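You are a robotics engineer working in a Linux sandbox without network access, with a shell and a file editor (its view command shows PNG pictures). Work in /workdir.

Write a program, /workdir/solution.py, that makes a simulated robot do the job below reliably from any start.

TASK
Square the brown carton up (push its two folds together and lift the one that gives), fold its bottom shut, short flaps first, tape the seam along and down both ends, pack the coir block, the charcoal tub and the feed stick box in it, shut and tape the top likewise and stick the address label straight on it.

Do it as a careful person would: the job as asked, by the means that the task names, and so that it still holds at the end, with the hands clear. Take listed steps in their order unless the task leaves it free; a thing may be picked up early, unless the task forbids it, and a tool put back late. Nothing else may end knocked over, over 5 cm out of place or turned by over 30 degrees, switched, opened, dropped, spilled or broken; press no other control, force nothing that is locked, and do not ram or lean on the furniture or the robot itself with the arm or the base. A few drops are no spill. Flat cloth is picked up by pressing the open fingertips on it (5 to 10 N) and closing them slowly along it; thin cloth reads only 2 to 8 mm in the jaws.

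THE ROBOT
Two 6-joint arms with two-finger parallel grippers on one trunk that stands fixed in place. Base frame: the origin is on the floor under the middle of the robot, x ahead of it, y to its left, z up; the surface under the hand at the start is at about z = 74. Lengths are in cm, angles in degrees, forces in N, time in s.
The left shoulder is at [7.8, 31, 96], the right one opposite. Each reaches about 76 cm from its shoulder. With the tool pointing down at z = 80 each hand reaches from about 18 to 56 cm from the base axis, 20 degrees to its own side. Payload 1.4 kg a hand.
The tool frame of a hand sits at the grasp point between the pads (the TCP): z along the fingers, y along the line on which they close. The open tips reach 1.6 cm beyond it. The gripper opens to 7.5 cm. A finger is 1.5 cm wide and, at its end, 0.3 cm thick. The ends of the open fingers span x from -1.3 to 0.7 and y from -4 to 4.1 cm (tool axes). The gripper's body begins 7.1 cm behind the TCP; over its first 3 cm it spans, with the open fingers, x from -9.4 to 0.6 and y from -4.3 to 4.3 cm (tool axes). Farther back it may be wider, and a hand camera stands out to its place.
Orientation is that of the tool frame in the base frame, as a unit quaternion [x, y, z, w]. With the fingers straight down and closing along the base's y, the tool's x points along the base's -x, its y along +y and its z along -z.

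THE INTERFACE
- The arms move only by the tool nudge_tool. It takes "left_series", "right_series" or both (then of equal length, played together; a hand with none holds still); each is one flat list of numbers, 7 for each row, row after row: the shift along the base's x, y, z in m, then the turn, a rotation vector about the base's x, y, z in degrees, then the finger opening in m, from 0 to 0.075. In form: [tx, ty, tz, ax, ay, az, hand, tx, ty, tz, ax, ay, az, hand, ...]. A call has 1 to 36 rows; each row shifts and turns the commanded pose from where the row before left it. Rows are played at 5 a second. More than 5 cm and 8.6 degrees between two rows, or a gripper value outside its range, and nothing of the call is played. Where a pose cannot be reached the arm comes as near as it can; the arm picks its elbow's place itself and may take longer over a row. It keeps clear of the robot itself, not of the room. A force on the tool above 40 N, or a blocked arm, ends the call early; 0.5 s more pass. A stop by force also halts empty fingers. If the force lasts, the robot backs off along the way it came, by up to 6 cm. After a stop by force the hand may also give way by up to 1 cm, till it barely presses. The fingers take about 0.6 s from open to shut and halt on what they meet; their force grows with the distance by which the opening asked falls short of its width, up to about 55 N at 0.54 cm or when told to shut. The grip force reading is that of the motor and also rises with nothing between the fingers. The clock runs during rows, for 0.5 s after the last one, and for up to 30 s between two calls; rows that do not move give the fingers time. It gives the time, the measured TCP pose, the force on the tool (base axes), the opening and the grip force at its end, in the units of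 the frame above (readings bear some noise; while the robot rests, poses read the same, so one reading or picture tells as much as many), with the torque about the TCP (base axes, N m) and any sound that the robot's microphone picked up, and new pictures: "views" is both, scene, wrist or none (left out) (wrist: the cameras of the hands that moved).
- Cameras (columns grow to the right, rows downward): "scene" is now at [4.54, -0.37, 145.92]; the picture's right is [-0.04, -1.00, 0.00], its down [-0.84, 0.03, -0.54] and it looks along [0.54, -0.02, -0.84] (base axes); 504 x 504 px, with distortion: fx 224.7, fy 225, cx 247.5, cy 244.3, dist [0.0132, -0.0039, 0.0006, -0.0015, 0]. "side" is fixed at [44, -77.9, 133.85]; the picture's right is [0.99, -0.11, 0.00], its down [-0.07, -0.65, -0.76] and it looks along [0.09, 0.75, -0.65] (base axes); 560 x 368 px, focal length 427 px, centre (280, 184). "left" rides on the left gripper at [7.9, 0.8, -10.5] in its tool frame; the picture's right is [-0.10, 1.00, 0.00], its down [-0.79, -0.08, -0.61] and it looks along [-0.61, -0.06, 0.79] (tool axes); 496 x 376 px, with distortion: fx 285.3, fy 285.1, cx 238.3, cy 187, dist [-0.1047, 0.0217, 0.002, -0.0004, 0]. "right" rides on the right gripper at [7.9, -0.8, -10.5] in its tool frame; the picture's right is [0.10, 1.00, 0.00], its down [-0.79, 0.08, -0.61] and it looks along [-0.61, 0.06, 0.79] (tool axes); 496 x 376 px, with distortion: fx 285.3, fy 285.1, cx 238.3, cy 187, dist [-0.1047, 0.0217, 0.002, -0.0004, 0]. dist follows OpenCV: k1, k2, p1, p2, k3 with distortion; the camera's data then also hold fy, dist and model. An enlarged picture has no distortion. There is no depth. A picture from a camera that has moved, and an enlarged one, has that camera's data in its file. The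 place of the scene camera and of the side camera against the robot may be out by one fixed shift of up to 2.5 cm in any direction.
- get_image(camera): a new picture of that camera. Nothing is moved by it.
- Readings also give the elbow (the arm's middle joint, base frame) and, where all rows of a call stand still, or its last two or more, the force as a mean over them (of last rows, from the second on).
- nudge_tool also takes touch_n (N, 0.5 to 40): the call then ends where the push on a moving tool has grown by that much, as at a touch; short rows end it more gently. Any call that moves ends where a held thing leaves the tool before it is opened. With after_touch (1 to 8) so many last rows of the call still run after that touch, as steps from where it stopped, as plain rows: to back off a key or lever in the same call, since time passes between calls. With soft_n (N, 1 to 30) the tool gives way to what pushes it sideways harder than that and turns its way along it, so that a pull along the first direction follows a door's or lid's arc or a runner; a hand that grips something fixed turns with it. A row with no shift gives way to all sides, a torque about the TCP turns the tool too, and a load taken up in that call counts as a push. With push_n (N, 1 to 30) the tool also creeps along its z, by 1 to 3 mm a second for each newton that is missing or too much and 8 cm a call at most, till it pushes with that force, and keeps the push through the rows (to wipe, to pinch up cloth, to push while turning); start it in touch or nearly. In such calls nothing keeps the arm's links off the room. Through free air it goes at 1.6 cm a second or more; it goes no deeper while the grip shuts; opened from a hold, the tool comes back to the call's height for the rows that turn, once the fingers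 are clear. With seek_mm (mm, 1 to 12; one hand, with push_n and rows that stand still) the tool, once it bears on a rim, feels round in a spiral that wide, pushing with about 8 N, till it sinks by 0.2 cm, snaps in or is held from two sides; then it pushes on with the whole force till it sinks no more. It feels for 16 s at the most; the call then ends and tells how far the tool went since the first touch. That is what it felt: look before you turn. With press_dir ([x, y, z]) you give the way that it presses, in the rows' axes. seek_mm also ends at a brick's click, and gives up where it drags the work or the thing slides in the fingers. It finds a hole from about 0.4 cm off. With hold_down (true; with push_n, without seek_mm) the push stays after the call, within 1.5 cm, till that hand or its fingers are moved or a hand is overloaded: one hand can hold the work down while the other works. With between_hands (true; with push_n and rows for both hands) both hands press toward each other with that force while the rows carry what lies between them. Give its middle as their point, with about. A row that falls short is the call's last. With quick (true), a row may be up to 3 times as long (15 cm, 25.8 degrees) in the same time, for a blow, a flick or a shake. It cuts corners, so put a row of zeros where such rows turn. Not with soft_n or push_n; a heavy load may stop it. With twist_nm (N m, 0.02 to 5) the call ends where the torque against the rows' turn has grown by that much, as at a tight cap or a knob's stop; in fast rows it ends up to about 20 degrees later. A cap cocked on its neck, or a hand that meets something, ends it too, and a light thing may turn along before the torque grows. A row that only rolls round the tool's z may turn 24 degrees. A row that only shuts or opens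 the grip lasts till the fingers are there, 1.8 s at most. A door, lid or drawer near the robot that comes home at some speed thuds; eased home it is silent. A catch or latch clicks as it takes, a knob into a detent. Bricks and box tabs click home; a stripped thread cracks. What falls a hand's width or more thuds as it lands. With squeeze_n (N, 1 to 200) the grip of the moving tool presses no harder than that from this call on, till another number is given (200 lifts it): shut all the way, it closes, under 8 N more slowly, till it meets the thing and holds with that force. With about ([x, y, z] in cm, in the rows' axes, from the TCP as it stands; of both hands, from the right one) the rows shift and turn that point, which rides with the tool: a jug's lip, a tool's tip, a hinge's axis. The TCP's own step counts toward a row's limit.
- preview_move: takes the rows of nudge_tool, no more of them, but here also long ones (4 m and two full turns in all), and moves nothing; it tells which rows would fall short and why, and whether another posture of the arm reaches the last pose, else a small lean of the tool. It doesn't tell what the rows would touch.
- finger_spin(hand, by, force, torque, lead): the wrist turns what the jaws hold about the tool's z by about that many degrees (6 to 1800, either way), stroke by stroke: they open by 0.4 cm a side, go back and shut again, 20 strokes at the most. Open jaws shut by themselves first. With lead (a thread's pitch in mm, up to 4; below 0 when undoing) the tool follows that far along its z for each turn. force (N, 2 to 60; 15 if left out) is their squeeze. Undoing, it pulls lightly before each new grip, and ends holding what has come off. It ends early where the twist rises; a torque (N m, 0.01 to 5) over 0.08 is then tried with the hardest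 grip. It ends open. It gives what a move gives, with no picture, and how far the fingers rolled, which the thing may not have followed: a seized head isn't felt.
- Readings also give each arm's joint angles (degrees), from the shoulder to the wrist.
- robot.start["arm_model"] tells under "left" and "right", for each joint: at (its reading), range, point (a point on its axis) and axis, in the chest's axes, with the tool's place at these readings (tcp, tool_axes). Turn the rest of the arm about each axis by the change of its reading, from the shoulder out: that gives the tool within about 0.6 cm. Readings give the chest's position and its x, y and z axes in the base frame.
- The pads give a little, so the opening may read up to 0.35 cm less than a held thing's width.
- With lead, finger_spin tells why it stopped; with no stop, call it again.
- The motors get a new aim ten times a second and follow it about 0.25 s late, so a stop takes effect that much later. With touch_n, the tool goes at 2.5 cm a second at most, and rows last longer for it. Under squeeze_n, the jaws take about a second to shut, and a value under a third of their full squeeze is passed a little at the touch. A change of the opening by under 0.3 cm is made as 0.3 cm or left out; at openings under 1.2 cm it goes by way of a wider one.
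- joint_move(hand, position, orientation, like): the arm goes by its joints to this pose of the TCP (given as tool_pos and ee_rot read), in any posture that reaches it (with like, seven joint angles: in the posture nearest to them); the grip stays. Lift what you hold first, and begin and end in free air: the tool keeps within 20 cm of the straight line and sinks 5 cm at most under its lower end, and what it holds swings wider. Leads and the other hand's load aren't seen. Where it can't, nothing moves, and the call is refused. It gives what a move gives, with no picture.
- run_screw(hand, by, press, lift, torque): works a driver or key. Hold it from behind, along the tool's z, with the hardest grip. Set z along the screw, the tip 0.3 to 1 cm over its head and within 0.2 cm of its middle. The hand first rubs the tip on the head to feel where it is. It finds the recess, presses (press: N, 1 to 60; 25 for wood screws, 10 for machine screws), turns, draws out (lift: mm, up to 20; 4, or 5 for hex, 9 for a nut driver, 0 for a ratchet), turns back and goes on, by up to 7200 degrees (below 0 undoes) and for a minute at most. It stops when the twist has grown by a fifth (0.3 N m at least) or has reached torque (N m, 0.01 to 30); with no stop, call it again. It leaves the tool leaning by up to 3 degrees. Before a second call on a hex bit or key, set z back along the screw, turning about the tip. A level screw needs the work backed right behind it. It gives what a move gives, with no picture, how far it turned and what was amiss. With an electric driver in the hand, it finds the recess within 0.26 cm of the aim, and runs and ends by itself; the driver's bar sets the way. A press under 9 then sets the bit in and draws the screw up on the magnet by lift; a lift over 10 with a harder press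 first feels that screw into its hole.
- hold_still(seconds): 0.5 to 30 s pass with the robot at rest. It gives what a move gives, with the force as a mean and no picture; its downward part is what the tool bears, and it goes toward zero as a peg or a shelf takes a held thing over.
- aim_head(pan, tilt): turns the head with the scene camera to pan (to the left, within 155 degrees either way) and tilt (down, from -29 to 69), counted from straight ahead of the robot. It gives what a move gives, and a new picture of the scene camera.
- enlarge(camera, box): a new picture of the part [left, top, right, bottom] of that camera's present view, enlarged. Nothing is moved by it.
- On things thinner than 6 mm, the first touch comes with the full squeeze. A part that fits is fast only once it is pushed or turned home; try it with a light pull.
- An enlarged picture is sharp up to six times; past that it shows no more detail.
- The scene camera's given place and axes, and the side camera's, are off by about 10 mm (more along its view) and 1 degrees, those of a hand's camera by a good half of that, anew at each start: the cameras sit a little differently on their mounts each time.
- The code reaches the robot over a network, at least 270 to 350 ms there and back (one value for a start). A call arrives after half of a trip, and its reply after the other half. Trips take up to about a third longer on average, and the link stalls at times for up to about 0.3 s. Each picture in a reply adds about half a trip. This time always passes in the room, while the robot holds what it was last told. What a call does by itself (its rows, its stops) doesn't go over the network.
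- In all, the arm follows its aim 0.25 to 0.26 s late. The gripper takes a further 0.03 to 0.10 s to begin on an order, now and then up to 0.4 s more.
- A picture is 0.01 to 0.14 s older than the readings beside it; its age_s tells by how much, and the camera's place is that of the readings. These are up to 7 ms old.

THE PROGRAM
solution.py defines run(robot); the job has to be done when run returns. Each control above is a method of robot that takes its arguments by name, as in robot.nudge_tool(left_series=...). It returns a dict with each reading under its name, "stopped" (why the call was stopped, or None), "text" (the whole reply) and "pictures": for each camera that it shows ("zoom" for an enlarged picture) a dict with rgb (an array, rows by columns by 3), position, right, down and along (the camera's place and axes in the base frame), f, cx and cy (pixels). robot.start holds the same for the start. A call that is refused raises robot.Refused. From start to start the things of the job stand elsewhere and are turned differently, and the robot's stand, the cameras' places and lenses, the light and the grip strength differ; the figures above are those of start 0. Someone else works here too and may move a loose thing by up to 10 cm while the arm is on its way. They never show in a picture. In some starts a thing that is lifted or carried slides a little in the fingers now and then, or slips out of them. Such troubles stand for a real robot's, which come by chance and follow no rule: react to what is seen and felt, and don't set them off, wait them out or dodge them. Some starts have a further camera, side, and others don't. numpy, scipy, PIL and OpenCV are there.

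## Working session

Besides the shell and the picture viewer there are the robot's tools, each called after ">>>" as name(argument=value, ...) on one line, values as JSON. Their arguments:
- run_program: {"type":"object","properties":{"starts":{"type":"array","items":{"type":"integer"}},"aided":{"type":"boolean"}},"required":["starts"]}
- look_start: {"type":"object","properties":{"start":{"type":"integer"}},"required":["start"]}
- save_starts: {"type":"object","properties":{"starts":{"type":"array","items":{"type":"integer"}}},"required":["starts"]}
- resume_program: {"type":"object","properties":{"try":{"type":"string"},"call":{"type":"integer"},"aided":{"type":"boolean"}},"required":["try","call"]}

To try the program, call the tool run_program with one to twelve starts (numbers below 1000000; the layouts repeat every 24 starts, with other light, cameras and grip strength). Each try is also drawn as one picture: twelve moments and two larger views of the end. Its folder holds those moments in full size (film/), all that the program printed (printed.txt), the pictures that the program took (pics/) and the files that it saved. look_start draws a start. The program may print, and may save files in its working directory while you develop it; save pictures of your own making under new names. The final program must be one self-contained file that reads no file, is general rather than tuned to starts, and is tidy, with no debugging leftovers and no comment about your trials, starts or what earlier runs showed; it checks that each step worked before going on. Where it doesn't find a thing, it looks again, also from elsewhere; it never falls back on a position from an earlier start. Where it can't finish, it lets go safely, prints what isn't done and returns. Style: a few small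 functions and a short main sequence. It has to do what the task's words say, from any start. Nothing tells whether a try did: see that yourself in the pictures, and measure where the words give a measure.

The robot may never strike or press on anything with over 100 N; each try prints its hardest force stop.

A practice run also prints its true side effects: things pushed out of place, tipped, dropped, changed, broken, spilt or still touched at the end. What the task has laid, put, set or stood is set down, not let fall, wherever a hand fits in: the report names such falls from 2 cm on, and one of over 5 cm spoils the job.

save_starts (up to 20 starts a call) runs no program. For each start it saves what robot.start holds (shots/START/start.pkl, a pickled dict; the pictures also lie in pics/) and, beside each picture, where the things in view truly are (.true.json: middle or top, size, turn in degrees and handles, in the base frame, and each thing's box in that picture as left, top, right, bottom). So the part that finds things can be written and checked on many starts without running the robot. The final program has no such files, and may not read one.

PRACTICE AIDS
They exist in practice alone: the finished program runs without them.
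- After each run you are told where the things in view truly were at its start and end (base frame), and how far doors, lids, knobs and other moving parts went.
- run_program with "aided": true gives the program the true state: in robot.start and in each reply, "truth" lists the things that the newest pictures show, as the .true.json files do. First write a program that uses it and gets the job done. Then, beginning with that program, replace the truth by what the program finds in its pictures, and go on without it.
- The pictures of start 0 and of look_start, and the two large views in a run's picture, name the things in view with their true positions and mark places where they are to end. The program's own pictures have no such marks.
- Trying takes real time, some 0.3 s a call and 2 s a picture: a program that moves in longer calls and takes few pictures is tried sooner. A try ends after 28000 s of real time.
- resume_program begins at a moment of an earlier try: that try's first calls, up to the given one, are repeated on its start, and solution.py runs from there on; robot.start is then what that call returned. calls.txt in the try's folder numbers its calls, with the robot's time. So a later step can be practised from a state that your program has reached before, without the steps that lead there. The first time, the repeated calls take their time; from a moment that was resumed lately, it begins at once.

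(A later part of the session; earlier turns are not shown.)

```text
truly, parts that move: brown carton left bottom flap turns from 90 (shut) to 0 (open) degrees: 0 at the start, 0 to 0 on the way, 0 at the end; brown carton front bottom flap turns from 90 (shut) to 0 (open) degrees: 0 at the start, 0 to 0 on the way, 0 at the end; brown carton left wall turns from 90 (shut) to 0 (open) degrees: 2 at the start, 2 to 2 on the way, 2 at the end; brown carton left top flap turns from 90 (shut) to 0 (open) degrees: 0 at the start, 0 to 0 on the way, 0 at the end; brown carton back bottom flap turns from 90 (shut) to 0 (open) degrees: 0 at the start, 0 to 0 on the way, 0 at the end; brown carton front top flap turns from 90 (shut) to 0 (open) degrees: 0 at the start, 0 to 0 on the way, 0 at the end; brown carton back wall turns from 90 (shut) to 0 (open) degrees: 178 at the start, 178 to 178 on the way, 178 at the end; brown carton back top flap turns from 90 (shut) to 0 (open) degrees: 0 at the start, 0 to 0 on the way, 0 at the end
flat P(40.6,-21.9,74.0;21) true P(40.7,-21.9,74.0;21) ...............
-- collect done, call 40, t 107

start 9: the program ran to its end; ended at 131 s after 43 calls; force stops 0; side effects: none; picture: runs/070_start9/film.png
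truly, at the start (base frame, cm): coir block middle [27.6, 2.9, 75.8], turned -126.0 degrees; brown carton inside top [29.4, -19.8, 81.8], turned -67.0 degrees; charcoal tub middle [38.4, 6.5, 76.8], turned -103.0 degrees; feed stick box middle [39.4, 15.5, 75.5], turned -171.0 degrees; address label middle [50.4, 8.6, 81.5], turned -93.0 degrees; brown carton front bottom flap middle [25.3, -21.6, 74.2], turned to 0.0 degrees (shut 90.0, open 0.0); brown carton left bottom flap middle [24.3, -18.2, 74.8], turned to 0.0 degrees (shut 90.0, open 0.0); brown carton left wall middle [32.1, -14.9, 74.8], turned to 2.0 degrees (shut 90.0, open 0.0); brown carton back wall middle [39.4, -31.8, 75.1], turned to 178.0 degrees (shut 90.0, open 0.0); brown carton back bottom flap middle [31.3, -35.4, 75.1], turned to 0.0 degrees (shut 90.0, open 0.0); brown carton front top flap middle [41.6, -14.6, 74.2], turned to 0.0 degrees (shut 90.0, open 0.0); brown carton left top flap middle [39.9, -11.5, 74.8], turned to 0.0 degrees (shut 90.0, open 0.0); brown carton back top flap middle [47.6, -28.3, 75.1], turned to 0.0 degrees (shut 90.0, open 0.0); green tape gun middle [40.9, -51.7, 76.9], turned -11.0 degrees; label feeder middle [53.0, 8.5, 77.7], turned -93.0 degrees
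truly, at the end (base frame, cm): brown carton middle [33.5, -18.1, 74.2], turned -67.0 degrees; coir block middle [27.6, 2.9, 75.8], turned -126.0 degrees; brown carton inside top [29.4, -19.8, 81.8], turned -67.0 degrees; charcoal tub middle [38.4, 6.5, 76.8], turned -103.0 degrees; feed stick box middle [39.4, 15.5, 75.5], turned -171.0 degrees; address label middle [50.4, 8.6, 81.5], turned -93.0 degrees; brown carton back bottom flap middle [31.3, -35.4, 75.1], turned to 0.0 degrees (shut 90.0, open 0.0); brown carton back wall middle [39.4, -31.8, 75.1], turned to 178.0 degrees (shut 90.0, open 0.0); green tape gun middle [40.9, -51.7, 76.9], turned -11.0 degrees; brown carton front bottom flap middle [25.3, -21.6, 74.2], turned to 0.0 degrees (shut 90.0, open 0.0); brown carton left bottom flap middle [24.3, -18.2, 74.8], turned to 0.0 degrees (shut 90.0, open 0.0); brown carton back top flap middle [47.6, -28.3, 75.1], turned to 0.0 degrees (shut 90.0, open 0.0); brown carton left wall middle [32.1, -14.9, 74.8], turned to 2.0 degrees (shut 90.0, open 0.0); brown carton front top flap middle [41.6, -14.6, 74.2], turned to 0.0 degrees (shut 90.0, open 0.0); brown carton left top flap middle [39.9, -11.5, 74.8], turned to 0.0 degrees (shut 90.0, open 0.0)
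truly, parts that move: brown carton front bottom flap turns from 90 (shut) to 0 (open) degrees: 0 at the start, 0 to 0 on the way, 0 at the end; brown carton left bottom flap turns from 90 (shut) to 0 (open) degrees: 0 at the start, 0 to 0 on the way, 0 at the end; brown carton left wall turns from 90 (shut) to 0 (open) degrees: 2 at the start, 2 to 2 on the way, 2 at the end; brown carton back wall turns from 90 (shut) to 0 (open) degrees: 178 at the start, 178 to 178 on the way, 178 at the end; brown carton back bottom flap turns from 90 (shut) to 0 (open) degrees: 0 at the start, 0 to 0 on the way, 0 at the end; brown carton front top flap turns from 90 (shut) to 0 (open) degrees: 0 at the start, 0 to 0 on the way, 0 at the end; brown carton left top flap turns from 90 (shut) to 0 (open) degrees: 0 at the start, 0 to 0 on the way, 0 at the end; brown carton back top flap turns from 90 (shut) to 0 (open) degrees: 0 at the start, 0 to 0 on the way, 0 at the end
flat P(33.5,-17.9,74.0;23) true P(33.4,-18.0,74.0;23) ...............
-- collect done, call 42, t 125

start 10: the program ran to its end; ended at 120 s after 43 calls; force stops 0; side effects: none; picture: runs/070_start10/film.png
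truly, at the start (base frame, cm): brown carton middle [38.1, -12.9, 74.2], turned -97.0 degrees; coir block middle [34.0, 3.0, 75.8], turned -2.0 degrees; brown carton inside top [33.7, -12.4, 81.8], turned -97.0 degrees; charcoal tub middle [32.6, 13.4, 76.8], turned -83.0 degrees; feed stick box middle [46.1, 5.8, 75.5], turned -90.0 degrees; address label middle [55.9, 6.2, 81.5], turned -116.0 degrees; brown carton left bottom flap middle [30.1, -8.4, 74.8], turned to 0.0 degrees (shut 90.0, open 0.0); brown carton front bottom flap middle [29.3, -11.8, 74.2], turned to 0.0 degrees (shut 90.0, open 0.0); brown carton left wall middle [38.5, -9.5, 74.8], turned to 2.0 degrees (shut 90.0, open 0.0); brown carton back bottom flap middle [27.4, -26.7, 75.1], turned to 0.0 degrees (shut 90.0, open 0.0); brown carton back wall middle [36.2, -27.8, 75.1], turned to 178.0 degrees (shut 90.0, open 0.0); brown carton left top flap middle [46.9, -10.5, 74.8], turned to 0.0 degrees (shut 90.0, open 0.0); brown carton front top flap middle [46.9, -14.1, 74.2], turned to 0.0 degrees (shut 90.0, open 0.0); brown carton back top flap middle [45.0, -28.9, 75.1], turned to 0.0 degrees (shut 90.0, open 0.0); label feeder middle [58.2, 5.0, 77.7], turned -116.0 degrees; green tape gun middle [45.7, -46.8, 76.9], turned 6.0 degrees
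truly, at the end (base frame, cm): brown carton middle [38.1, -12.9, 74.2], turned -97.0 degrees; coir block middle [34.0, 3.0, 75.8], turned -2.0 degrees; brown carton inside top [33.7, -12.4, 81.8], turned -97.0 degrees; charcoal tub middle [32.6, 13.4, 76.8], turned -83.0 degrees; feed stick box middle [46.1, 5.8, 75.5], turned -90.0 degrees; address label middle [55.9, 6.2, 81.5], turned -116.0 degrees; brown carton right bottom flap middle [27.3, -30.2, 74.4], turned to -0.0 degrees (shut 90.0, open 0.0); brown carton back bottom flap middle [27.4, -26.7, 75.1], turned to 0.0 degrees (shut 90.0, open 0.0); brown carton right wall middle [35.8, -31.3, 74.4], turned to 2.0 degrees (shut 90.0, open 0.0); brown carton back wall middle [36.2, -27.8, 75.1], turned to 178.0 degrees (shut 90.0, open 0.0); green tape gun middle [45.7, -46.8, 76.9], turned 6.0 degrees; brown carton back top flap middle [45.0, -28.9, 75.1], turned to 0.0 degrees (shut 90.0, open 0.0); brown carton front bottom flap middle [29.3, -11.8, 74.2], turned to 0.0 degrees (shut 90.0, open 0.0); brown carton left bottom flap middle [30.1, -8.4, 74.8], turned to 0.0 degrees (shut 90.0, open 0.0); brown carton left wall middle [38.5, -9.5, 74.8], turned to 2.0 degrees (shut 90.0, open 0.0); brown carton front top flap middle [46.9, -14.1, 74.2], turned to 0.0 degrees (shut 90.0, open 0.0)
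truly, parts that move: brown carton left bottom flap turns from 90 (shut) to 0 (open) degrees: 0 at the start, 0 to 0 on the way, 0 at the end; brown carton front bottom flap turns from 90 (shut) to 0 (open) degrees: 0 at the start, 0 to 0 on the way, 0 at the end; brown carton left wall turns from 90 (shut) to 0 (open) degrees: 2 at the start, 2 to 2 on the way, 2 at the end; brown carton back bottom flap turns from 90 (shut) to 0 (open) degrees: 0 at the start, 0 to 0 on the way, 0 at the end; brown carton back wall turns from 90 (shut) to 0 (open) degrees: 178 at the start, 178 to 178 on the way, 178 at the end; brown carton left top flap turns from 90 (shut) to 0 (open) degrees: 0 at the start, 0 to 0 on the way, 0 at the end; brown carton front top flap turns from 90 (shut) to 0 (open) degrees: 0 at the start, 0 to 0 on the way, 0 at the end; brown carton back top flap turns from 90 (shut) to 0 (open) degrees: 0 at the start, 0 to 0 on the way, 0 at the end
flat P(38.0,-13.0,74.0;-7) true P(38.0,-12.9,74.0;-7) ...............
-- collect done, call 42, t 115

start 11: the program ran to its end; ended at 99 s after 40 calls; force stops 0; side effects: none; picture: runs/070_start11/film.png
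truly, at the start (base frame, cm): brown carton middle [37.3, -18.7, 74.2], turned -81.0 degrees; coir block middle [40.1, -0.9, 75.8], turned -3.0 degrees; brown carton inside top [32.9, -19.4, 81.8], turned -81.0 degrees; charcoal tub middle [29.0, 4.2, 76.8], turned -21.0 degrees; feed stick box middle [41.3, 8.9, 75.5], turned -36.0 degrees; address label middle [56.0, 2.8, 81.5], turned -110.0 degrees; brown carton left wall middle [36.7, -15.2, 74.8], turned to 2.0 degrees (shut 90.0, open 0.0); brown carton front bottom flap middle [28.5, -20.1, 74.2], turned to 0.0 degrees (shut 90.0, open 0.0); brown carton left bottom flap middle [28.4, -16.6, 74.8], turned to 0.0 degrees (shut 90.0, open 0.0); brown carton back wall middle [39.7, -33.5, 75.1], turned to 178.0 degrees (shut 90.0, open 0.0); brown carton front top flap middle [46.1, -17.3, 74.2], turned to 0.0 degrees (shut 90.0, open 0.0); brown carton left top flap middle [45.1, -13.9, 74.8], turned to 0.0 degrees (shut 90.0, open 0.0); brown carton back bottom flap middle [30.9, -34.9, 75.1], turned to 0.0 degrees (shut 90.0, open 0.0); brown carton back top flap middle [48.5, -32.1, 75.1], turned to 0.0 degrees (shut 90.0, open 0.0); label feeder middle [58.5, 1.9, 77.7], turned -110.0 degrees; green tape gun middle [45.2, -59.7, 76.9], turned 5.0 degrees
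truly, at the end (base frame, cm): brown carton middle [37.3, -18.7, 74.2], turned -81.0 degrees; coir block middle [40.1, -0.9, 75.8], turned -3.0 degrees; brown carton inside top [32.9, -19.4, 81.8], turned -81.0 degrees; charcoal tub middle [29.0, 4.2, 76.8], turned -21.0 degrees; feed stick box middle [41.3, 8.9, 75.5], turned -36.0 degrees; address label middle [56.0, 2.8, 81.5], turned -110.0 degrees; brown carton back bottom flap middle [30.9, -34.9, 75.1], turned to 0.0 degrees (shut 90.0, open 0.0); brown carton front bottom flap middle [28.5, -20.1, 74.2], turned to 0.0 degrees (shut 90.0, open 0.0); brown carton left bottom flap middle [28.4, -16.6, 74.8], turned to 0.0 degrees (shut 90.0, open 0.0); brown carton right bottom flap middle [31.9, -38.3, 74.4], turned to -0.0 degrees (shut 90.0, open 0.0); brown carton back wall middle [39.7, -33.5, 75.1], turned to 178.0 degrees (shut 90.0, open 0.0); brown carton left wall middle [36.7, -15.2, 74.8], turned to 2.0 degrees (shut 90.0, open 0.0); brown carton back top flap middle [48.5, -32.1, 75.1], turned to 0.0 degrees (shut 90.0, open 0.0); brown carton front top flap middle [46.1, -17.3, 74.2], turned to 0.0 degrees (shut 90.0, open 0.0); brown carton left top flap middle [45.1, -13.9, 74.8], turned to 0.0 degrees (shut 90.0, open 0.0); green tape gun middle [45.2, -59.7, 76.9], turned 5.0 degrees
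truly, parts that move: brown carton left wall turns from 90 (shut) to 0 (open) degrees: 2 at the start, 2 to 2 on the way, 2 at the end; brown carton front bottom flap turns from 90 (shut) to 0 (open) degrees: 0 at the start, 0 to 0 on the way, 0 at the end; brown carton left bottom flap turns from 90 (shut) to 0 (open) degrees: 0 at the start, 0 to 0 on the way, 0 at the end; brown carton back wall turns from 90 (shut) to 0 (open) degrees: 178 at the start, 178 to 178 on the way, 178 at the end; brown carton front top flap turns from 90 (shut) to 0 (open) degrees: 0 at the start, 0 to 0 on the way, 0 at the end; brown carton left top flap turns from 90 (shut) to 0 (open) degrees: 0 at the start, 0 to 0 on the way, 0 at the end; brown carton back bottom flap turns from 90 (shut) to 0 (open) degrees: 0 at the start, 0 to 0 on the way, 0 at the end; brown carton back top flap turns from 90 (shut) to 0 (open) degrees: 0 at the start, 0 to 0 on the way, 0 at the end
  !! call 13 ["right hand out of reach, approached as far as the arm can: row 28 (row 28: the arm would meet the robot's body; short by 0.2 cm and 4.0 degrees)"] [[-19.4, -24.3, 0.0, 150.0, 41.9, 70.4, 22.6]]
  !! call 15 ["right hand out of reach, approached as far as the arm can: row 1 (row 1: the arm would meet the robot's body; short by 0.6 cm and 6.0 degrees)"] [[-19.4, -24.4, 0.0, 150.0, 41.9, 70.4, 22.6]]
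  !! call 17 ["right hand out of reach, approached as far as the arm can: row 1 (row 1: the arm would meet the robot's body; short by 0.3 cm and 5.0 degrees)"] [[-19.4, -24.4, 0.0, 150.0, 41.8, 70.4, 22.6]]
  !! call 19 ["right hand out of reach, approached as far as the arm can: row 1 (row 1: the arm would meet the robot's body; short by 1.1 cm and 3.0 degrees)"] [[-19.9, -23.3, 0.0, 147.8, 43.5, 71.4, 20.1]]
flat P(37.2,-19.0,74.0;9) true P(37.3,-18.7,74.0;9) ...............
-- collect done, call 39, t 93
```

>>> run_program(starts=[12,13,14,15,16,17,18,19,20,21,22,23], aided=true)

```text
start 12: the program ran to its end; ended at 118 s after 41 calls; force stops 0; side effects: none; picture: runs/071_start12/film.png
truly, at the start (base frame, cm): brown carton middle [49.6, -8.8, 74.2], turned -120.0 degrees; coir block middle [37.0, 11.8, 75.8], turned -161.0 degrees; brown carton inside top [45.7, -6.6, 81.8], turned -120.0 degrees; charcoal tub middle [35.7, 21.2, 76.8], turned -146.0 degrees; feed stick box middle [49.6, 18.5, 75.5], turned 111.0 degrees; address label middle [61.0, 14.3, 81.5], turned -111.0 degrees; brown carton back bottom flap middle [34.5, -17.4, 75.1], turned to 0.0 degrees (shut 90.0, open 0.0); brown carton front bottom flap middle [41.9, -4.4, 74.2], turned to 0.0 degrees (shut 90.0, open 0.0); brown carton back wall middle [42.2, -21.8, 75.1], turned to 178.0 degrees (shut 90.0, open 0.0); brown carton left bottom flap middle [44.0, -1.5, 74.8], turned to 0.0 degrees (shut 90.0, open 0.0); brown carton left wall middle [51.3, -5.7, 74.8], turned to 2.0 degrees (shut 90.0, open 0.0); brown carton back top flap middle [49.9, -26.2, 75.1], turned to 0.0 degrees (shut 90.0, open 0.0); brown carton front top flap middle [57.3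, -13.2, 74.2], turned to 0.0 degrees (shut 90.0, open 0.0); brown carton left top flap middle [58.7, -9.9, 74.8], turned to 0.0 degrees (shut 90.0, open 0.0); label feeder middle [63.4, 13.4, 77.7], turned -111.0 degrees; green tape gun middle [50.2, -45.0, 76.9], turned 13.0 degrees
truly, at the end (base frame, cm): brown carton middle [49.6, -8.8, 74.2], turned -120.0 degrees; coir block middle [37.0, 11.8, 75.8], turned -161.0 degrees; brown carton inside top [45.7, -6.6, 81.8], turned -120.0 degrees; charcoal tub middle [35.7, 21.2, 76.8], turned -146.0 degrees; feed stick box middle [49.6, 18.5, 75.5], turned 111.0 degrees; address label middle [61.0, 14.3, 81.5], turned -111.0 degrees; brown carton right bottom flap middle [33.1, -20.7, 74.4], turned to -0.0 degrees (shut 90.0, open 0.0); brown carton right wall middle [40.4, -24.9, 74.4], turned to 2.0 degrees (shut 90.0, open 0.0); green tape gun middle [50.2, -45.0, 76.9], turned 13.0 degrees; brown carton back bottom flap middle [34.5, -17.4, 75.1], turned to 0.0 degrees (shut 90.0, open 0.0); brown carton back wall middle [42.2, -21.8, 75.1], turned to 178.0 degrees (shut 90.0, open 0.0); brown carton right top flap middle [47.8, -29.1, 74.4], turned to -0.0 degrees (shut 90.0, open 0.0); brown carton back top flap middle [49.9, -26.2, 75.1], turned to 0.0 degrees (shut 90.0, open 0.0)
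truly, parts that move: brown carton back bottom flap turns from 90 (shut) to 0 (open) degrees: 0 at the start, 0 to 0 on the way, 0 at the end; brown carton front bottom flap turns from 90 (shut) to 0 (open) degrees: 0 at the start, 0 to 0 on the way, 0 at the end; brown carton back wall turns from 90 (shut) to 0 (open) degrees: 178 at the start, 178 to 178 on the way, 178 at the end; brown carton left bottom flap turns from 90 (shut) to 0 (open) degrees: 0 at the start, 0 to 0 on the way, 0 at the end; brown carton left wall turns from 90 (shut) to 0 (open) degrees: 2 at the start, 2 to 2 on the way, 2 at the end; brown carton back top flap turns from 90 (shut) to 0 (open) degrees: 0 at the start, 0 to 0 on the way, 0 at the end; brown carton front top flap turns from 90 (shut) to 0 (open) degrees: 0 at the start, 0 to 0 on the way, 0 at the end; brown carton left top flap turns from 90 (shut) to 0 (open) degrees: 0 at the start, 0 to 0 on the way, 0 at the end
flat P(49.6,-8.7,74.0;-30) true P(49.7,-8.8,74.0;-30) ...............
-- collect done, call 40, t 113

start 13: the program ran to its end; ended at 120 s after 42 calls; force stops 0; side effects: none; picture: runs/071_start13/film.png
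truly, at the start (base frame, cm): brown carton middle [29.4, -17.4, 74.2], turned -80.0 degrees; coir block middle [27.7, 9.2, 75.8], turned -64.0 degrees; brown carton inside top [25.0, -18.1, 81.8], turned -80.0 degrees; charcoal tub middle [43.9, 0.4, 76.8], turned 34.0 degrees; feed stick box middle [40.2, 11.3, 75.5], turned 119.0 degrees; address label middle [53.6, 7.9, 81.5], turned -96.0 degrees; brown carton back wall middle [31.9, -32.2, 75.1], turned to 178.0 degrees (shut 90.0, open 0.0); brown carton left wall middle [28.8, -13.9, 74.8], turned to 2.0 degrees (shut 90.0, open 0.0); brown carton back top flap middle [40.7, -30.7, 75.1], turned to 0.0 degrees (shut 90.0, open 0.0); brown carton front top flap middle [38.2, -15.9, 74.2], turned to 0.0 degrees (shut 90.0, open 0.0); brown carton left top flap middle [37.2, -12.5, 74.8], turned to 0.0 degrees (shut 90.0, open 0.0); brown carton right wall middle [32.5, -35.6, 74.4], turned to 2.0 degrees (shut 90.0, open 0.0); brown carton back bottom flap middle [23.1, -33.6, 75.1], turned to 0.0 degrees (shut 90.0, open 0.0); brown carton front bottom flap middle [20.7, -18.8, 74.2], turned to 0.0 degrees (shut 90.0, open 0.0); brown carton left bottom flap middle [20.5, -15.3, 74.8], turned to 0.0 degrees (shut 90.0, open 0.0); brown carton right top flap middle [40.9, -34.2, 74.4], turned to -0.0 degrees (shut 90.0, open 0.0)
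truly, at the end (base frame, cm): brown carton middle [29.4, -17.4, 74.2], turned -80.0 degrees; coir block middle [27.7, 9.2, 75.8], turned -64.0 degrees; brown carton inside top [25.0, -18.1, 81.8], turned -80.0 degrees; charcoal tub middle [43.9, 0.4, 76.8], turned 34.0 degrees; feed stick box middle [40.2, 11.3, 75.5], turned 119.0 degrees; address label middle [53.6, 7.9, 81.5], turned -96.0 degrees; brown carton right bottom flap middle [24.1, -37.0, 74.4], turned to -0.0 degrees (shut 90.0, open 0.0); brown carton back bottom flap middle [23.1, -33.6, 75.1], turned to 0.0 degrees (shut 90.0, open 0.0); brown carton right wall middle [32.5, -35.6, 74.4], turned to 2.0 degrees (shut 90.0, open 0.0); brown carton back wall middle [31.9, -32.2, 75.1], turned to 178.0 degrees (shut 90.0, open 0.0); brown carton right top flap middle [40.9, -34.2, 74.4], turned to -0.0 degrees (shut 90.0, open 0.0); green tape gun middle [40.4, -52.8, 76.9], turned -2.0 degrees; brown carton back top flap middle [40.7, -30.7, 75.1], turned to 0.0 degrees (shut 90.0, open 0.0); brown carton front bottom flap middle [20.7, -18.8, 74.2], turned to 0.0 degrees (shut 90.0, open 0.0); brown carton left bottom flap middle [20.5, -15.3, 74.8], turned to 0.0 degrees (shut 90.0, open 0.0); brown carton left wall middle [28.8, -13.9, 74.8], turned to 2.0 degrees (shut 90.0, open 0.0)
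truly, parts that move: brown carton back wall turns from 90 (shut) to 0 (open) degrees: 178 at the start, 178 to 178 on the way, 178 at the end; brown carton left wall turns from 90 (shut) to 0 (open) degrees: 2 at the start, 2 to 2 on the way, 2 at the end; brown carton back top flap turns from 90 (shut) to 0 (open) degrees: 0 at the start, 0 to 0 on the way, 0 at the end; brown carton front top flap turns from 90 (shut) to 0 (open) degrees: 0 at the start, 0 to 0 on the way, 0 at the end; brown carton left top flap turns from 90 (shut) to 0 (open) degrees: 0 at the start, 0 to 0 on the way, 0 at the end; brown carton right wall turns from 90 (shut) to 0 (open) degrees: 2 at the start, 2 to 2 on the way, 2 at the end; brown carton back bottom flap turns from 90 (shut) to 0 (open) degrees: 0 at the start, 0 to 0 on the way, 0 at the end; brown carton front bottom flap turns from 90 (shut) to 0 (open) degrees: 0 at the start, 0 to 0 on the way, 0 at the end
flat P(29.2,-17.5,74.0;9) true P(29.4,-17.4,74.0;10) ......x........
-- collect done, call 41, t 114

start 14: the program ran to its end; ended at 63 s after 23 calls; force stops 0; side effects: none; picture: runs/071_start14/film.png
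truly, at the start (base frame, cm): brown carton middle [38.9, -15.9, 74.2], turned -70.0 degrees; coir block middle [31.7, 2.8, 75.8], turned 160.0 degrees; brown carton inside top [34.7, -17.4, 81.8], turned -70.0 degrees; charcoal tub middle [32.5, 16.0, 76.8], turned 10.0 degrees; feed stick box middle [45.1, 11.5, 75.5], turned -94.0 degrees; address label middle [57.8, 9.7, 81.5], turned -88.0 degrees; brown carton left wall middle [37.7, -12.6, 74.8], turned to 2.0 degrees (shut 90.0, open 0.0); brown carton left bottom flap middle [29.7, -15.5, 74.8], turned to 0.0 degrees (shut 90.0, open 0.0); brown carton front bottom flap middle [30.6, -18.9, 74.2], turned to 0.0 degrees (shut 90.0, open 0.0); brown carton left top flap middle [45.7, -9.7, 74.8], turned to 0.0 degrees (shut 90.0, open 0.0); brown carton front top flap middle [47.2, -12.8, 74.2], turned to 0.0 degrees (shut 90.0, open 0.0); brown carton back wall middle [44.0, -30.0, 75.1], turned to 178.0 degrees (shut 90.0, open 0.0); brown carton back bottom flap middle [35.7, -33.0, 75.1], turned to 0.0 degrees (shut 90.0, open 0.0); brown carton back top flap middle [52.4, -26.9, 75.1], turned to 0.0 degrees (shut 90.0, open 0.0); label feeder middle [60.4, 9.8, 77.7], turned -88.0 degrees; green tape gun middle [45.3, -52.0, 76.9], turned 8.0 degrees
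truly, at the end (base frame, cm): brown carton middle [38.9, -15.9, 74.2], turned -70.0 degrees; coir block middle [31.7, 2.8, 75.8], turned 160.0 degrees; brown carton inside top [34.7, -17.4, 81.8], turned -70.0 degrees; charcoal tub middle [32.5, 16.0, 76.8], turned 10.0 degrees; feed stick box middle [45.1, 11.5, 75.5], turned -94.0 degrees; address label middle [57.8, 9.7, 81.5], turned -88.0 degrees; brown carton left bottom flap middle [29.7, -15.5, 74.8], turned to 0.0 degrees (shut 90.0, open 0.0); brown carton left wall middle [37.7, -12.6, 74.8], turned to 2.0 degrees (shut 90.0, open 0.0); brown carton front bottom flap middle [30.6, -18.9, 74.2], turned to 0.0 degrees (shut 90.0, open 0.0); brown carton left top flap middle [45.7, -9.7, 74.8], turned to 0.0 degrees (shut 90.0, open 0.0); brown carton front top flap middle [47.2, -12.8, 74.2], turned to 0.0 degrees (shut 90.0, open 0.0); brown carton back bottom flap middle [35.7, -33.0, 75.1], turned to 0.0 degrees (shut 90.0, open 0.0); brown carton back wall middle [44.0, -30.0, 75.1], turned to 178.0 degrees (shut 90.0, open 0.0); brown carton back top flap middle [52.4, -26.9, 75.1], turned to 0.0 degrees (shut 90.0, open 0.0); green tape gun middle [45.3, -52.0, 76.9], turned 8.0 degrees; label feeder middle [60.4, 9.8, 77.7], turned -88.0 degrees
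truly, parts that move: brown carton left wall turns from 90 (shut) to 0 (open) degrees: 2 at the start, 2 to 2 on the way, 2 at the end; brown carton left bottom flap turns from 90 (shut) to 0 (open) degrees: 0 at the start, 0 to 0 on the way, 0 at the end; brown carton front bottom flap turns from 90 (shut) to 0 (open) degrees: 0 at the start, 0 to 0 on the way, 0 at the end; brown carton left top flap turns from 90 (shut) to 0 (open) degrees: 0 at the start, 0 to 0 on the way, 0 at the end; brown carton front top flap turns from 90 (shut) to 0 (open) degrees: 0 at the start, 0 to 0 on the way, 0 at the end; brown carton back wall turns from 90 (shut) to 0 (open) degrees: 178 at the start, 178 to 178 on the way, 178 at the end; brown carton back bottom flap turns from 90 (shut) to 0 (open) degrees: 0 at the start, 0 to 0 on the way, 0 at the end; brown carton back top flap turns from 90 (shut) to 0 (open) degrees: 0 at the start, 0 to 0 on the way, 0 at the end
Traceback (most recent call last):
  File "solution.py", line 1575, in run
    step(job); job.rig.robot=None
    ~~~~^^^^^
  File "solution.py", line 1541, in collect
    if k in(0,3,6): find_mount(rig.arms[h],views); rig.locate(v)
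                    ~~~~~~~~~~^^^^^^^^^^^^^^^^^^^
  File "solution.py", line 537, in find_mount
    tips, view = fingertips([v.rgb for v in views]), copy.copy(views[0])
                 ~~~~~~~~~~^^^^^^^^^^^^^^^^^^^^^^^^
  File "solution.py", line 320, in fingertips
    tips.append(half[height > height.max() - 1].mean(0))
                              ~~~~~~~~~~^^
ValueError: zero-size array to reduction operation maximum which has no identity

start 15: the program ran to its end; ended at 114 s after 41 calls; force stops 0; side effects: none; picture: runs/071_start15/film.png
truly, at the start (base frame, cm): brown carton middle [43.0, -9.5, 74.2], turned -90.0 degrees; coir block middle [34.0, 8.0, 75.8], turned -2.0 degrees; brown carton inside top [38.5, -9.5, 81.8], turned -90.0 degrees; charcoal tub middle [30.6, 17.8, 76.8], turned 121.0 degrees; feed stick box middle [45.0, 12.5, 75.5], turned -94.0 degrees; address label middle [54.5, 12.0, 81.5], turned -90.0 degrees; brown carton front bottom flap middle [34.1, -9.5, 74.2], turned to 0.0 degrees (shut 90.0, open 0.0); brown carton left bottom flap middle [34.5, -6.0, 74.8], turned to 0.0 degrees (shut 90.0, open 0.0); brown carton back bottom flap middle [34.1, -24.5, 75.1], turned to 0.0 degrees (shut 90.0, open 0.0); brown carton left wall middle [43.0, -6.0, 74.8], turned to 2.0 degrees (shut 90.0, open 0.0); brown carton right bottom flap middle [34.5, -28.0, 74.4], turned to -0.0 degrees (shut 90.0, open 0.0); brown carton back wall middle [43.0, -24.5, 75.1], turned to 178.0 degrees (shut 90.0, open 0.0); brown carton right wall middle [43.0, -28.0, 74.4], turned to 2.0 degrees (shut 90.0, open 0.0); brown carton left top flap middle [51.5, -6.0, 74.8], turned to 0.0 degrees (shut 90.0, open 0.0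); brown carton front top flap middle [51.9, -9.5, 74.2], turned to 0.0 degrees (shut 90.0, open 0.0); label feeder middle [57.1, 12.0, 77.7], turned -90.0 degrees
truly, at the end (base frame, cm): coir block middle [34.0, 8.0, 75.8], turned -2.0 degrees; brown carton inside top [38.5, -9.5, 81.8], turned -90.0 degrees; charcoal tub middle [30.6, 17.8, 76.8], turned 121.0 degrees; feed stick box middle [45.0, 12.5, 75.5], turned -94.0 degrees; address label middle [54.5, 12.0, 81.5], turned -90.0 degrees; brown carton right bottom flap middle [34.5, -28.0, 74.4], turned to -0.0 degrees (shut 90.0, open 0.0); brown carton back bottom flap middle [34.1, -24.5, 75.1], turned to 0.0 degrees (shut 90.0, open 0.0); green tape gun middle [44.7, -45.2, 76.9], turned 4.0 degrees; brown carton right wall middle [43.0, -28.0, 74.4], turned to 2.0 degrees (shut 90.0, open 0.0); brown carton back wall middle [43.0, -24.5, 75.1], turned to 178.0 degrees (shut 90.0, open 0.0); brown carton right top flap middle [51.5, -28.0, 74.4], turned to -0.0 degrees (shut 90.0, open 0.0); brown carton back top flap middle [51.9, -24.5, 75.1], turned to 0.0 degrees (shut 90.0, open 0.0); brown carton front bottom flap middle [34.1, -9.5, 74.2], turned to 0.0 degrees (shut 90.0, open 0.0); brown carton left bottom flap middle [34.5, -6.0, 74.8], turned to 0.0 degrees (shut 90.0, open 0.0)
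truly, parts that move: brown carton front bottom flap turns from 90 (shut) to 0 (open) degrees: 0 at the start, 0 to 0 on the way, 0 at the end; brown carton left bottom flap turns from 90 (shut) to 0 (open) degrees: 0 at the start, 0 to 0 on the way, 0 at the end; brown carton back bottom flap turns from 90 (shut) to 0 (open) degrees: 0 at the start, 0 to 0 on the way, 0 at the end; brown carton left wall turns from 90 (shut) to 0 (open) degrees: 2 at the start, 2 to 2 on the way, 2 at the end; brown carton right bottom flap turns from 90 (shut) to 0 (open) degrees: -0 at the start, -0 to -0 on the way, -0 at the end; brown carton back wall turns from 90 (shut) to 0 (open) degrees: 178 at the start, 178 to 178 on the way, 178 at the end; brown carton right wall turns from 90 (shut) to 0 (open) degrees: 2 at the start, 2 to 2 on the way, 2 at the end; brown carton left top flap turns from 90 (shut) to 0 (open) degrees: 0 at the start, 0 to 0 on the way, 0 at the end
flat P(43.0,-9.5,74.0;-0) true P(43.0,-9.5,74.0;0) ...............
-- collect done, call 40, t 108

start 16: the program ran to its end; ended at 109 s after 40 calls; force stops 0; side effects: none; picture: runs/071_start16/film.png
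truly, at the start (base frame, cm): coir block middle [46.0, 2.6, 75.8], turned 176.0 degrees; brown carton inside top [44.4, -16.8, 81.8], turned -80.0 degrees; charcoal tub middle [43.9, 12.5, 76.8], turned 49.0 degrees; feed stick box middle [56.4, 12.0, 75.5], turned 99.0 degrees; address label middle [66.7, 5.4, 81.5], turned -97.0 degrees; brown carton left bottom flap middle [39.8, -14.1, 74.8], turned to 0.0 degrees (shut 90.0, open 0.0); brown carton front bottom flap middle [40.1, -17.6, 74.2], turned to 0.0 degrees (shut 90.0, open 0.0); brown carton left wall middle [48.2, -12.5, 74.8], turned to 2.0 degrees (shut 90.0, open 0.0); brown carton back bottom flap middle [42.8, -32.3, 75.1], turned to 0.0 degrees (shut 90.0, open 0.0); brown carton back wall middle [51.5, -30.7, 75.1], turned to 178.0 degrees (shut 90.0, open 0.0); brown carton left top flap middle [56.5, -11.0, 74.8], turned to 0.0 degrees (shut 90.0, open 0.0); brown carton front top flap middle [57.6, -14.4, 74.2], turned to 0.0 degrees (shut 90.0, open 0.0); brown carton back top flap middle [60.3, -29.1, 75.1], turned to 0.0 degrees (shut 90.0, open 0.0); green tape gun middle [54.7, -48.6, 76.9], turned 19.0 degrees
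truly, at the end (base frame, cm): brown carton middle [48.8, -16.0, 74.2], turned -80.0 degrees; coir block middle [46.0, 2.6, 75.8], turned 176.0 degrees; brown carton inside top [44.4, -16.8, 81.8], turned -80.0 degrees; charcoal tub middle [43.9, 12.5, 76.8], turned 49.0 degrees; feed stick box middle [56.4, 12.0, 75.5], turned 99.0 degrees; address label middle [66.7, 5.4, 81.5], turned -97.0 degrees; brown carton back bottom flap middle [42.8, -32.3, 75.1], turned to 0.0 degrees (shut 90.0, open 0.0); brown carton right bottom flap middle [43.8, -35.7, 74.4], turned to -0.0 degrees (shut 90.0, open 0.0); brown carton back wall middle [51.5, -30.7, 75.1], turned to 178.0 degrees (shut 90.0, open 0.0); brown carton front bottom flap middle [40.1, -17.6, 74.2], turned to 0.0 degrees (shut 90.0, open 0.0); brown carton left bottom flap middle [39.8, -14.1, 74.8], turned to 0.0 degrees (shut 90.0, open 0.0); green tape gun middle [54.7, -48.6, 76.9], turned 19.0 degrees; brown carton left wall middle [48.2, -12.5, 74.8], turned to 2.0 degrees (shut 90.0, open 0.0)
truly, parts that move: brown carton left bottom flap turns from 90 (shut) to 0 (open) degrees: 0 at the start, 0 to 0 on the way, 0 at the end; brown carton front bottom flap turns from 90 (shut) to 0 (open) degrees: 0 at the start, 0 to 0 on the way, 0 at the end; brown carton left wall turns from 90 (shut) to 0 (open) degrees: 2 at the start, 2 to 2 on the way, 2 at the end; brown carton back bottom flap turns from 90 (shut) to 0 (open) degrees: 0 at the start, 0 to 0 on the way, 0 at the end; brown carton back wall turns from 90 (shut) to 0 (open) degrees: 178 at the start, 178 to 178 on the way, 178 at the end; brown carton left top flap turns from 90 (shut) to 0 (open) degrees: 0 at the start, 0 to 0 on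 the way, 0 at the end; brown carton front top flap turns from 90 (shut) to 0 (open) degrees: 0 at the start, 0 to 0 on the way, 0 at the end; brown carton back top flap turns from 90 (shut) to 0 (open) degrees: 0 at the start, 0 to 0 on the way, 0 at the end
flat P(48.9,-16.5,74.0;10) true P(48.8,-15.9,74.0;10) .....x.........
-- collect done, call 39, t 104

start 17: the program ran to its end; ended at 113 s after 42 calls; force stops 0; side effects: none; picture: runs/071_start17/film.png
truly, at the start (base frame, cm): brown carton middle [33.4, -8.2, 74.2], turned -115.0 degrees; coir block middle [24.4, 11.3, 75.8], turned -155.0 degrees; brown carton inside top [29.4, -6.3, 81.8], turned -115.0 degrees; charcoal tub middle [22.7, 22.4, 76.8], turned -88.0 degrees; feed stick box middle [34.4, 12.4, 75.5], turned 88.0 degrees; address label middle [44.6, 15.0, 81.5], turned -68.0 degrees; label feeder middle [47.0, 15.9, 77.7], turned -68.0 degrees; brown carton front bottom flap middle [25.4, -4.4, 74.2], turned to 0.0 degrees (shut 90.0, open 0.0); brown carton left bottom flap middle [27.3, -1.4, 74.8], turned to 0.0 degrees (shut 90.0, open 0.0); brown carton left wall middle [34.9, -5.0, 74.8], turned to 2.0 degrees (shut 90.0, open 0.0); brown carton back bottom flap middle [19.0, -18.0, 75.1], turned to 0.0 degrees (shut 90.0, open 0.0); brown carton back wall middle [27.1, -21.8, 75.1], turned to 178.0 degrees (shut 90.0, open 0.0); brown carton left top flap middle [42.6, -8.6, 74.8], turned to 0.0 degrees (shut 90.0, open 0.0); brown carton front top flap middle [41.5, -12.0, 74.2], turned to 0.0 degrees (shut 90.0, open 0.0); brown carton back top flap middle [35.1, -25.5, 75.1], turned to 0.0 degrees (shut 90.0, open 0.0); green tape gun middle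 [32.4, -44.3, 76.9], turned 1.0 degrees
truly, at the end (base frame, cm): coir block middle [24.4, 11.3, 75.8], turned -155.0 degrees; brown carton inside top [29.4, -6.3, 81.8], turned -115.0 degrees; charcoal tub middle [22.7, 22.4, 76.8], turned -88.0 degrees; feed stick box middle [34.4, 12.4, 75.5], turned 88.0 degrees; address label middle [44.6, 15.0, 81.5], turned -68.0 degrees; green tape gun middle [32.4, -44.3, 76.9], turned 1.0 degrees; brown carton right top flap middle [33.3, -28.6, 74.4], turned to -0.0 degrees (shut 90.0, open 0.0); brown carton right wall middle [25.6, -25.0, 74.4], turned to 2.0 degrees (shut 90.0, open 0.0); brown carton back top flap middle [35.1, -25.5, 75.1], turned to 0.0 degrees (shut 90.0, open 0.0); brown carton back wall middle [27.1, -21.8, 75.1], turned to 178.0 degrees (shut 90.0, open 0.0); brown carton back bottom flap middle [19.0, -18.0, 75.1], turned to 0.0 degrees (shut 90.0, open 0.0); label feeder middle [47.0, 15.9, 77.7], turned -68.0 degrees; brown carton front top flap middle [41.5, -12.0, 74.2], turned to 0.0 degrees (shut 90.0, open 0.0)
truly, parts that move: brown carton front bottom flap turns from 90 (shut) to 0 (open) degrees: 0 at the start, 0 to 0 on the way, 0 at the end; brown carton left bottom flap turns from 90 (shut) to 0 (open) degrees: 0 at the start, 0 to 0 on the way, 0 at the end; brown carton left wall turns from 90 (shut) to 0 (open) degrees: 2 at the start, 2 to 2 on the way, 2 at the end; brown carton back bottom flap turns from 90 (shut) to 0 (open) degrees: 0 at the start, 0 to 0 on the way, 0 at the end; brown carton back wall turns from 90 (shut) to 0 (open) degrees: 178 at the start, 178 to 178 on the way, 178 at the end; brown carton left top flap turns from 90 (shut) to 0 (open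) degrees: 0 at the start, 0 to 0 on the way, 0 at the end; brown carton front top flap turns from 90 (shut) to 0 (open) degrees: 0 at the start, 0 to 0 on the way, 0 at the end; brown carton back top flap turns from 90 (shut) to 0 (open) degrees: 0 at the start, 0 to 0 on the way, 0 at the end
flat P(33.2,-8.5,74.0;-26) true P(33.6,-8.3,74.0;-26) .........x.....
-- collect done, call 41, t 107

start 18: the program ran to its end; ended at 117 s after 41 calls; force stops 0; side effects: none; picture: runs/071_start18/film.png
truly, at the start (base frame, cm): brown carton middle [42.9, -15.6, 74.2], turned -64.0 degrees; coir block middle [34.7, 2.2, 75.8], turned -24.0 degrees; brown carton inside top [38.9, -17.6, 81.8], turned -64.0 degrees; charcoal tub middle [34.2, 13.3, 76.8], turned -113.0 degrees; feed stick box middle [46.4, 10.5, 75.5], turned -108.0 degrees; address label middle [57.1, 8.7, 81.5], turned -76.0 degrees; brown carton left bottom flap middle [33.7, -16.2, 74.8], turned to 0.0 degrees (shut 90.0, open 0.0); brown carton front bottom flap middle [34.9, -19.5, 74.2], turned to 0.0 degrees (shut 90.0, open 0.0); brown carton left wall middle [41.3, -12.5, 74.8], turned to 2.0 degrees (shut 90.0, open 0.0); brown carton back bottom flap middle [41.5, -33.0, 75.1], turned to 0.0 degrees (shut 90.0, open 0.0); brown carton left top flap middle [49.0, -8.7, 74.8], turned to 0.0 degrees (shut 90.0, open 0.0); brown carton front top flap middle [50.9, -11.7, 74.2], turned to 0.0 degrees (shut 90.0, open 0.0); brown carton back wall middle [49.5, -29.1, 75.1], turned to 178.0 degrees (shut 90.0, open 0.0); brown carton back top flap middle [57.5, -25.1, 75.1], turned to 0.0 degrees (shut 90.0, open 0.0)
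truly, at the end (base frame, cm): brown carton middle [42.9, -15.6, 74.2], turned -64.0 degrees; coir block middle [34.7, 2.2, 75.8], turned -24.0 degrees; brown carton inside top [38.9, -17.6, 81.8], turned -64.0 degrees; charcoal tub middle [34.2, 13.3, 76.8], turned -113.0 degrees; feed stick box middle [46.4, 10.5, 75.5], turned -108.0 degrees; address label middle [57.1, 8.7, 81.5], turned -76.0 degrees; brown carton back bottom flap middle [41.5, -33.0, 75.1], turned to 0.0 degrees (shut 90.0, open 0.0); brown carton right bottom flap middle [43.4, -36.0, 74.4], turned to -0.0 degrees (shut 90.0, open 0.0); green tape gun middle [42.9, -51.9, 76.9], turned 5.0 degrees; brown carton front bottom flap middle [34.9, -19.5, 74.2], turned to 0.0 degrees (shut 90.0, open 0.0); brown carton left bottom flap middle [33.7, -16.2, 74.8], turned to 0.0 degrees (shut 90.0, open 0.0); brown carton back wall middle [49.5, -29.1, 75.1], turned to 178.0 degrees (shut 90.0, open 0.0); brown carton left wall middle [41.3, -12.5, 74.8], turned to 2.0 degrees (shut 90.0, open 0.0); brown carton back top flap middle [57.5, -25.1, 75.1], turned to 0.0 degrees (shut 90.0, open 0.0)
truly, parts that move: brown carton left bottom flap turns from 90 (shut) to 0 (open) degrees: 0 at the start, 0 to 0 on the way, 0 at the end; brown carton front bottom flap turns from 90 (shut) to 0 (open) degrees: 0 at the start, 0 to 0 on the way, 0 at the end; brown carton left wall turns from 90 (shut) to 0 (open) degrees: 2 at the start, 2 to 2 on the way, 2 at the end; brown carton back bottom flap turns from 90 (shut) to 0 (open) degrees: 0 at the start, 0 to 0 on the way, 0 at the end; brown carton left top flap turns from 90 (shut) to 0 (open) degrees: 0 at the start, 0 to 0 on the way, 0 at the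 end; brown carton front top flap turns from 90 (shut) to 0 (open) degrees: 0 at the start, 0 to 0 on the way, 0 at the end; brown carton back wall turns from 90 (shut) to 0 (open) degrees: 178 at the start, 178 to 178 on the way, 178 at the end; brown carton back top flap turns from 90 (shut) to 0 (open) degrees: 0 at the start, 0 to 0 on the way, 0 at the end
  !! call 13 ["right hand out of reach, approached as far as the arm can: row 31 (row 31: the arm would meet the robot's body; short by 0.3 cm and 4.0 degrees)"] [[-38.7, -10.7, 0.0, 138.4, 50.6, 49.2, -12.7]]
flat P(42.9,-15.6,74.0;26) true P(42.9,-15.6,74.0;26) ...............
-- collect done, call 40, t 112

start 19: the program ran to its end; ended at 115 s after 42 calls; force stops 0; side effects: none; picture: runs/071_start19/film.png
truly, at the start (base frame, cm): brown carton middle [42.1, -14.2, 74.2], turned -82.0 degrees; coir block middle [32.2, 3.7, 75.8], turned 1.0 degrees; brown carton inside top [37.7, -14.9, 81.8], turned -82.0 degrees; charcoal tub middle [33.3, 14.2, 76.8], turned 145.0 degrees; feed stick box middle [47.4, 9.9, 75.5], turned 81.0 degrees; address label middle [57.1, 3.8, 81.5], turned -99.0 degrees; brown carton left bottom flap middle [33.2, -12.0, 74.8], turned to 0.0 degrees (shut 90.0, open 0.0); brown carton front bottom flap middle [33.3, -15.5, 74.2], turned to 0.0 degrees (shut 90.0, open 0.0); brown carton left wall middle [41.6, -10.7, 74.8], turned to 2.0 degrees (shut 90.0, open 0.0); brown carton back bottom flap middle [35.5, -30.3, 75.1], turned to 0.0 degrees (shut 90.0, open 0.0); brown carton left top flap middle [50.0, -9.5, 74.8], turned to 0.0 degrees (shut 90.0, open 0.0); brown carton back wall middle [44.3, -29.1, 75.1], turned to 178.0 degrees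 (shut 90.0, open 0.0); brown carton front top flap middle [50.9, -12.9, 74.2], turned to 0.0 degrees (shut 90.0, open 0.0); brown carton right bottom flap middle [36.4, -33.8, 74.4], turned to -0.0 degrees (shut 90.0, open 0.0); brown carton right wall middle [44.8, -32.5, 74.4], turned to 2.0 degrees (shut 90.0, open 0.0); brown carton back top flap middle [53.0, -27.8, 75.1], turned to 0.0 degrees (shut 90.0, open 0.0)
truly, at the end (base frame, cm): brown carton middle [42.1, -14.2, 74.2], turned -82.0 degrees; coir block middle [32.2, 3.7, 75.8], turned 1.0 degrees; brown carton inside top [37.7, -14.9, 81.8], turned -82.0 degrees; charcoal tub middle [33.3, 14.2, 76.8], turned 145.0 degrees; feed stick box middle [47.4, 9.9, 75.5], turned 81.0 degrees; address label middle [57.1, 3.8, 81.5], turned -99.0 degrees; brown carton right bottom flap middle [36.4, -33.8, 74.4], turned to -0.0 degrees (shut 90.0, open 0.0); brown carton back bottom flap middle [35.5, -30.3, 75.1], turned to 0.0 degrees (shut 90.0, open 0.0); brown carton right wall middle [44.8, -32.5, 74.4], turned to 2.0 degrees (shut 90.0, open 0.0); brown carton back wall middle [44.3, -29.1, 75.1], turned to 178.0 degrees (shut 90.0, open 0.0); green tape gun middle [45.5, -51.7, 76.9], turned 1.0 degrees; brown carton front bottom flap middle [33.3, -15.5, 74.2], turned to 0.0 degrees (shut 90.0, open 0.0); brown carton left bottom flap middle [33.2, -12.0, 74.8], turned to 0.0 degrees (shut 90.0, open 0.0); brown carton back top flap middle [53.0, -27.8, 75.1], turned to 0.0 degrees (shut 90.0, open 0.0); brown carton left wall middle [41.6, -10.7, 74.8], turned to 2.0 degrees (shut 90.0, open 0.0)
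truly, parts that move: brown carton left bottom flap turns from 90 (shut) to 0 (open) degrees: 0 at the start, 0 to 0 on the way, 0 at the end; brown carton front bottom flap turns from 90 (shut) to 0 (open) degrees: 0 at the start, 0 to 0 on the way, 0 at the end; brown carton left wall turns from 90 (shut) to 0 (open) degrees: 2 at the start, 2 to 2 on the way, 2 at the end; brown carton back bottom flap turns from 90 (shut) to 0 (open) degrees: 0 at the start, 0 to 0 on the way, 0 at the end; brown carton left top flap turns from 90 (shut) to 0 (open) degrees: 0 at the start, 0 to 0 on the way, 0 at the end; brown carton back wall turns from 90 (shut) to 0 (open) degrees: 178 at the start, 178 to 178 on the way, 178 at the end; brown carton front top flap turns from 90 (shut) to 0 (open) degrees: 0 at the start, 0 to 0 on the way, 0 at the end; brown carton right bottom flap turns from 90 (shut) to 0 (open) degrees: -0 at the start, -0 to -0 on the way, -0 at the end
flat P(42.3,-14.3,74.0;8) true P(42.1,-14.3,74.0;9) ...............
-- collect done, call 41, t 109

start 20: the program ran to its end; ended at 12 s after 7 calls; force stops 0; side effects: none; picture: runs/071_start20/film.png
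truly, at the start (base frame, cm): brown carton middle [45.2, -15.0, 74.2], turned -74.0 degrees; coir block middle [43.3, 3.8, 75.8], turned -6.0 degrees; brown carton inside top [40.9, -16.2, 81.8], turned -74.0 degrees; charcoal tub middle [42.6, 12.6, 76.8], turned -132.0 degrees; feed stick box middle [53.7, 10.2, 75.5], turned -98.0 degrees; address label middle [63.4, 8.7, 81.5], turned -89.0 degrees; brown carton left bottom flap middle [36.1, -13.9, 74.8], turned to 0.0 degrees (shut 90.0, open 0.0); brown carton front bottom flap middle [36.6, -17.3, 74.2], turned to 0.0 degrees (shut 90.0, open 0.0); brown carton left wall middle [44.3, -11.6, 74.8], turned to 2.0 degrees (shut 90.0, open 0.0); brown carton back bottom flap middle [40.7, -31.8, 75.1], turned to 0.0 degrees (shut 90.0, open 0.0); brown carton left top flap middle [52.4, -9.3, 74.8], turned to 0.0 degrees (shut 90.0, open 0.0); brown carton back wall middle [49.2, -29.4, 75.1], turned to 178.0 degrees (shut 90.0, open 0.0); brown carton front top flap middle [53.8, -12.6, 74.2], turned to 0.0 degrees (shut 90.0, open 0.0); brown carton back top flap middle [57.8, -27.0, 75.1], turned to 0.0 degrees (shut 90.0, open 0.0); label feeder middle [66.0, 8.8, 77.7], turned -89.0 degrees
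truly, at the end (base frame, cm): brown carton middle [45.2, -15.0, 74.2], turned -74.0 degrees; coir block middle [43.3, 3.8, 75.8], turned -6.0 degrees; brown carton inside top [40.9, -16.2, 81.8], turned -74.0 degrees; charcoal tub middle [42.6, 12.6, 76.8], turned -132.0 degrees; feed stick box middle [53.7, 10.2, 75.5], turned -98.0 degrees; address label middle [63.4, 8.7, 81.5], turned -89.0 degrees; brown carton front bottom flap middle [36.6, -17.3, 74.2], turned to 0.0 degrees (shut 90.0, open 0.0); brown carton left wall middle [44.3, -11.6, 74.8], turned to 2.0 degrees (shut 90.0, open 0.0); brown carton back wall middle [49.2, -29.4, 75.1], turned to 178.0 degrees (shut 90.0, open 0.0); brown carton left bottom flap middle [36.1, -13.9, 74.8], turned to 0.0 degrees (shut 90.0, open 0.0); brown carton back bottom flap middle [40.7, -31.8, 75.1], turned to 0.0 degrees (shut 90.0, open 0.0); brown carton front top flap middle [53.8, -12.6, 74.2], turned to 0.0 degrees (shut 90.0, open 0.0); brown carton left top flap middle [52.4, -9.3, 74.8], turned to 0.0 degrees (shut 90.0, open 0.0); brown carton back top flap middle [57.8, -27.0, 75.1], turned to 0.0 degrees (shut 90.0, open 0.0); green tape gun middle [56.4, -48.3, 76.9], turned 2.0 degrees; label feeder middle [66.0, 8.8, 77.7], turned -89.0 degrees
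truly, parts that move: brown carton left bottom flap turns from 90 (shut) to 0 (open) degrees: 0 at the start, 0 to 0 on the way, 0 at the end; brown carton front bottom flap turns from 90 (shut) to 0 (open) degrees: 0 at the start, 0 to 0 on the way, 0 at the end; brown carton left wall turns from 90 (shut) to 0 (open) degrees: 2 at the start, 2 to 2 on the way, 2 at the end; brown carton back bottom flap turns from 90 (shut) to 0 (open) degrees: 0 at the start, 0 to 0 on the way, 0 at the end; brown carton left top flap turns from 90 (shut) to 0 (open) degrees: 0 at the start, 0 to 0 on the way, 0 at the end; brown carton back wall turns from 90 (shut) to 0 (open) degrees: 178 at the start, 178 to 178 on the way, 178 at the end; brown carton front top flap turns from 90 (shut) to 0 (open) degrees: 0 at the start, 0 to 0 on the way, 0 at the end; brown carton back top flap turns from 90 (shut) to 0 (open) degrees: 0 at the start, 0 to 0 on the way, 0 at the end
Traceback (most recent call last):
  File "solution.py", line 1575, in run
    step(job); job.rig.robot=None
    ~~~~^^^^^
  File "solution.py", line 1541, in collect
    if k in(0,3,6): find_mount(rig.arms[h],views); rig.locate(v)
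                    ~~~~~~~~~~^^^^^^^^^^^^^^^^^^^
  File "solution.py", line 537, in find_mount
    tips, view = fingertips([v.rgb for v in views]), copy.copy(views[0])
                 ~~~~~~~~~~^^^^^^^^^^^^^^^^^^^^^^^^
  File "solution.py", line 320, in fingertips
    tips.append(half[height > height.max() - 1].mean(0))
                              ~~~~~~~~~~^^
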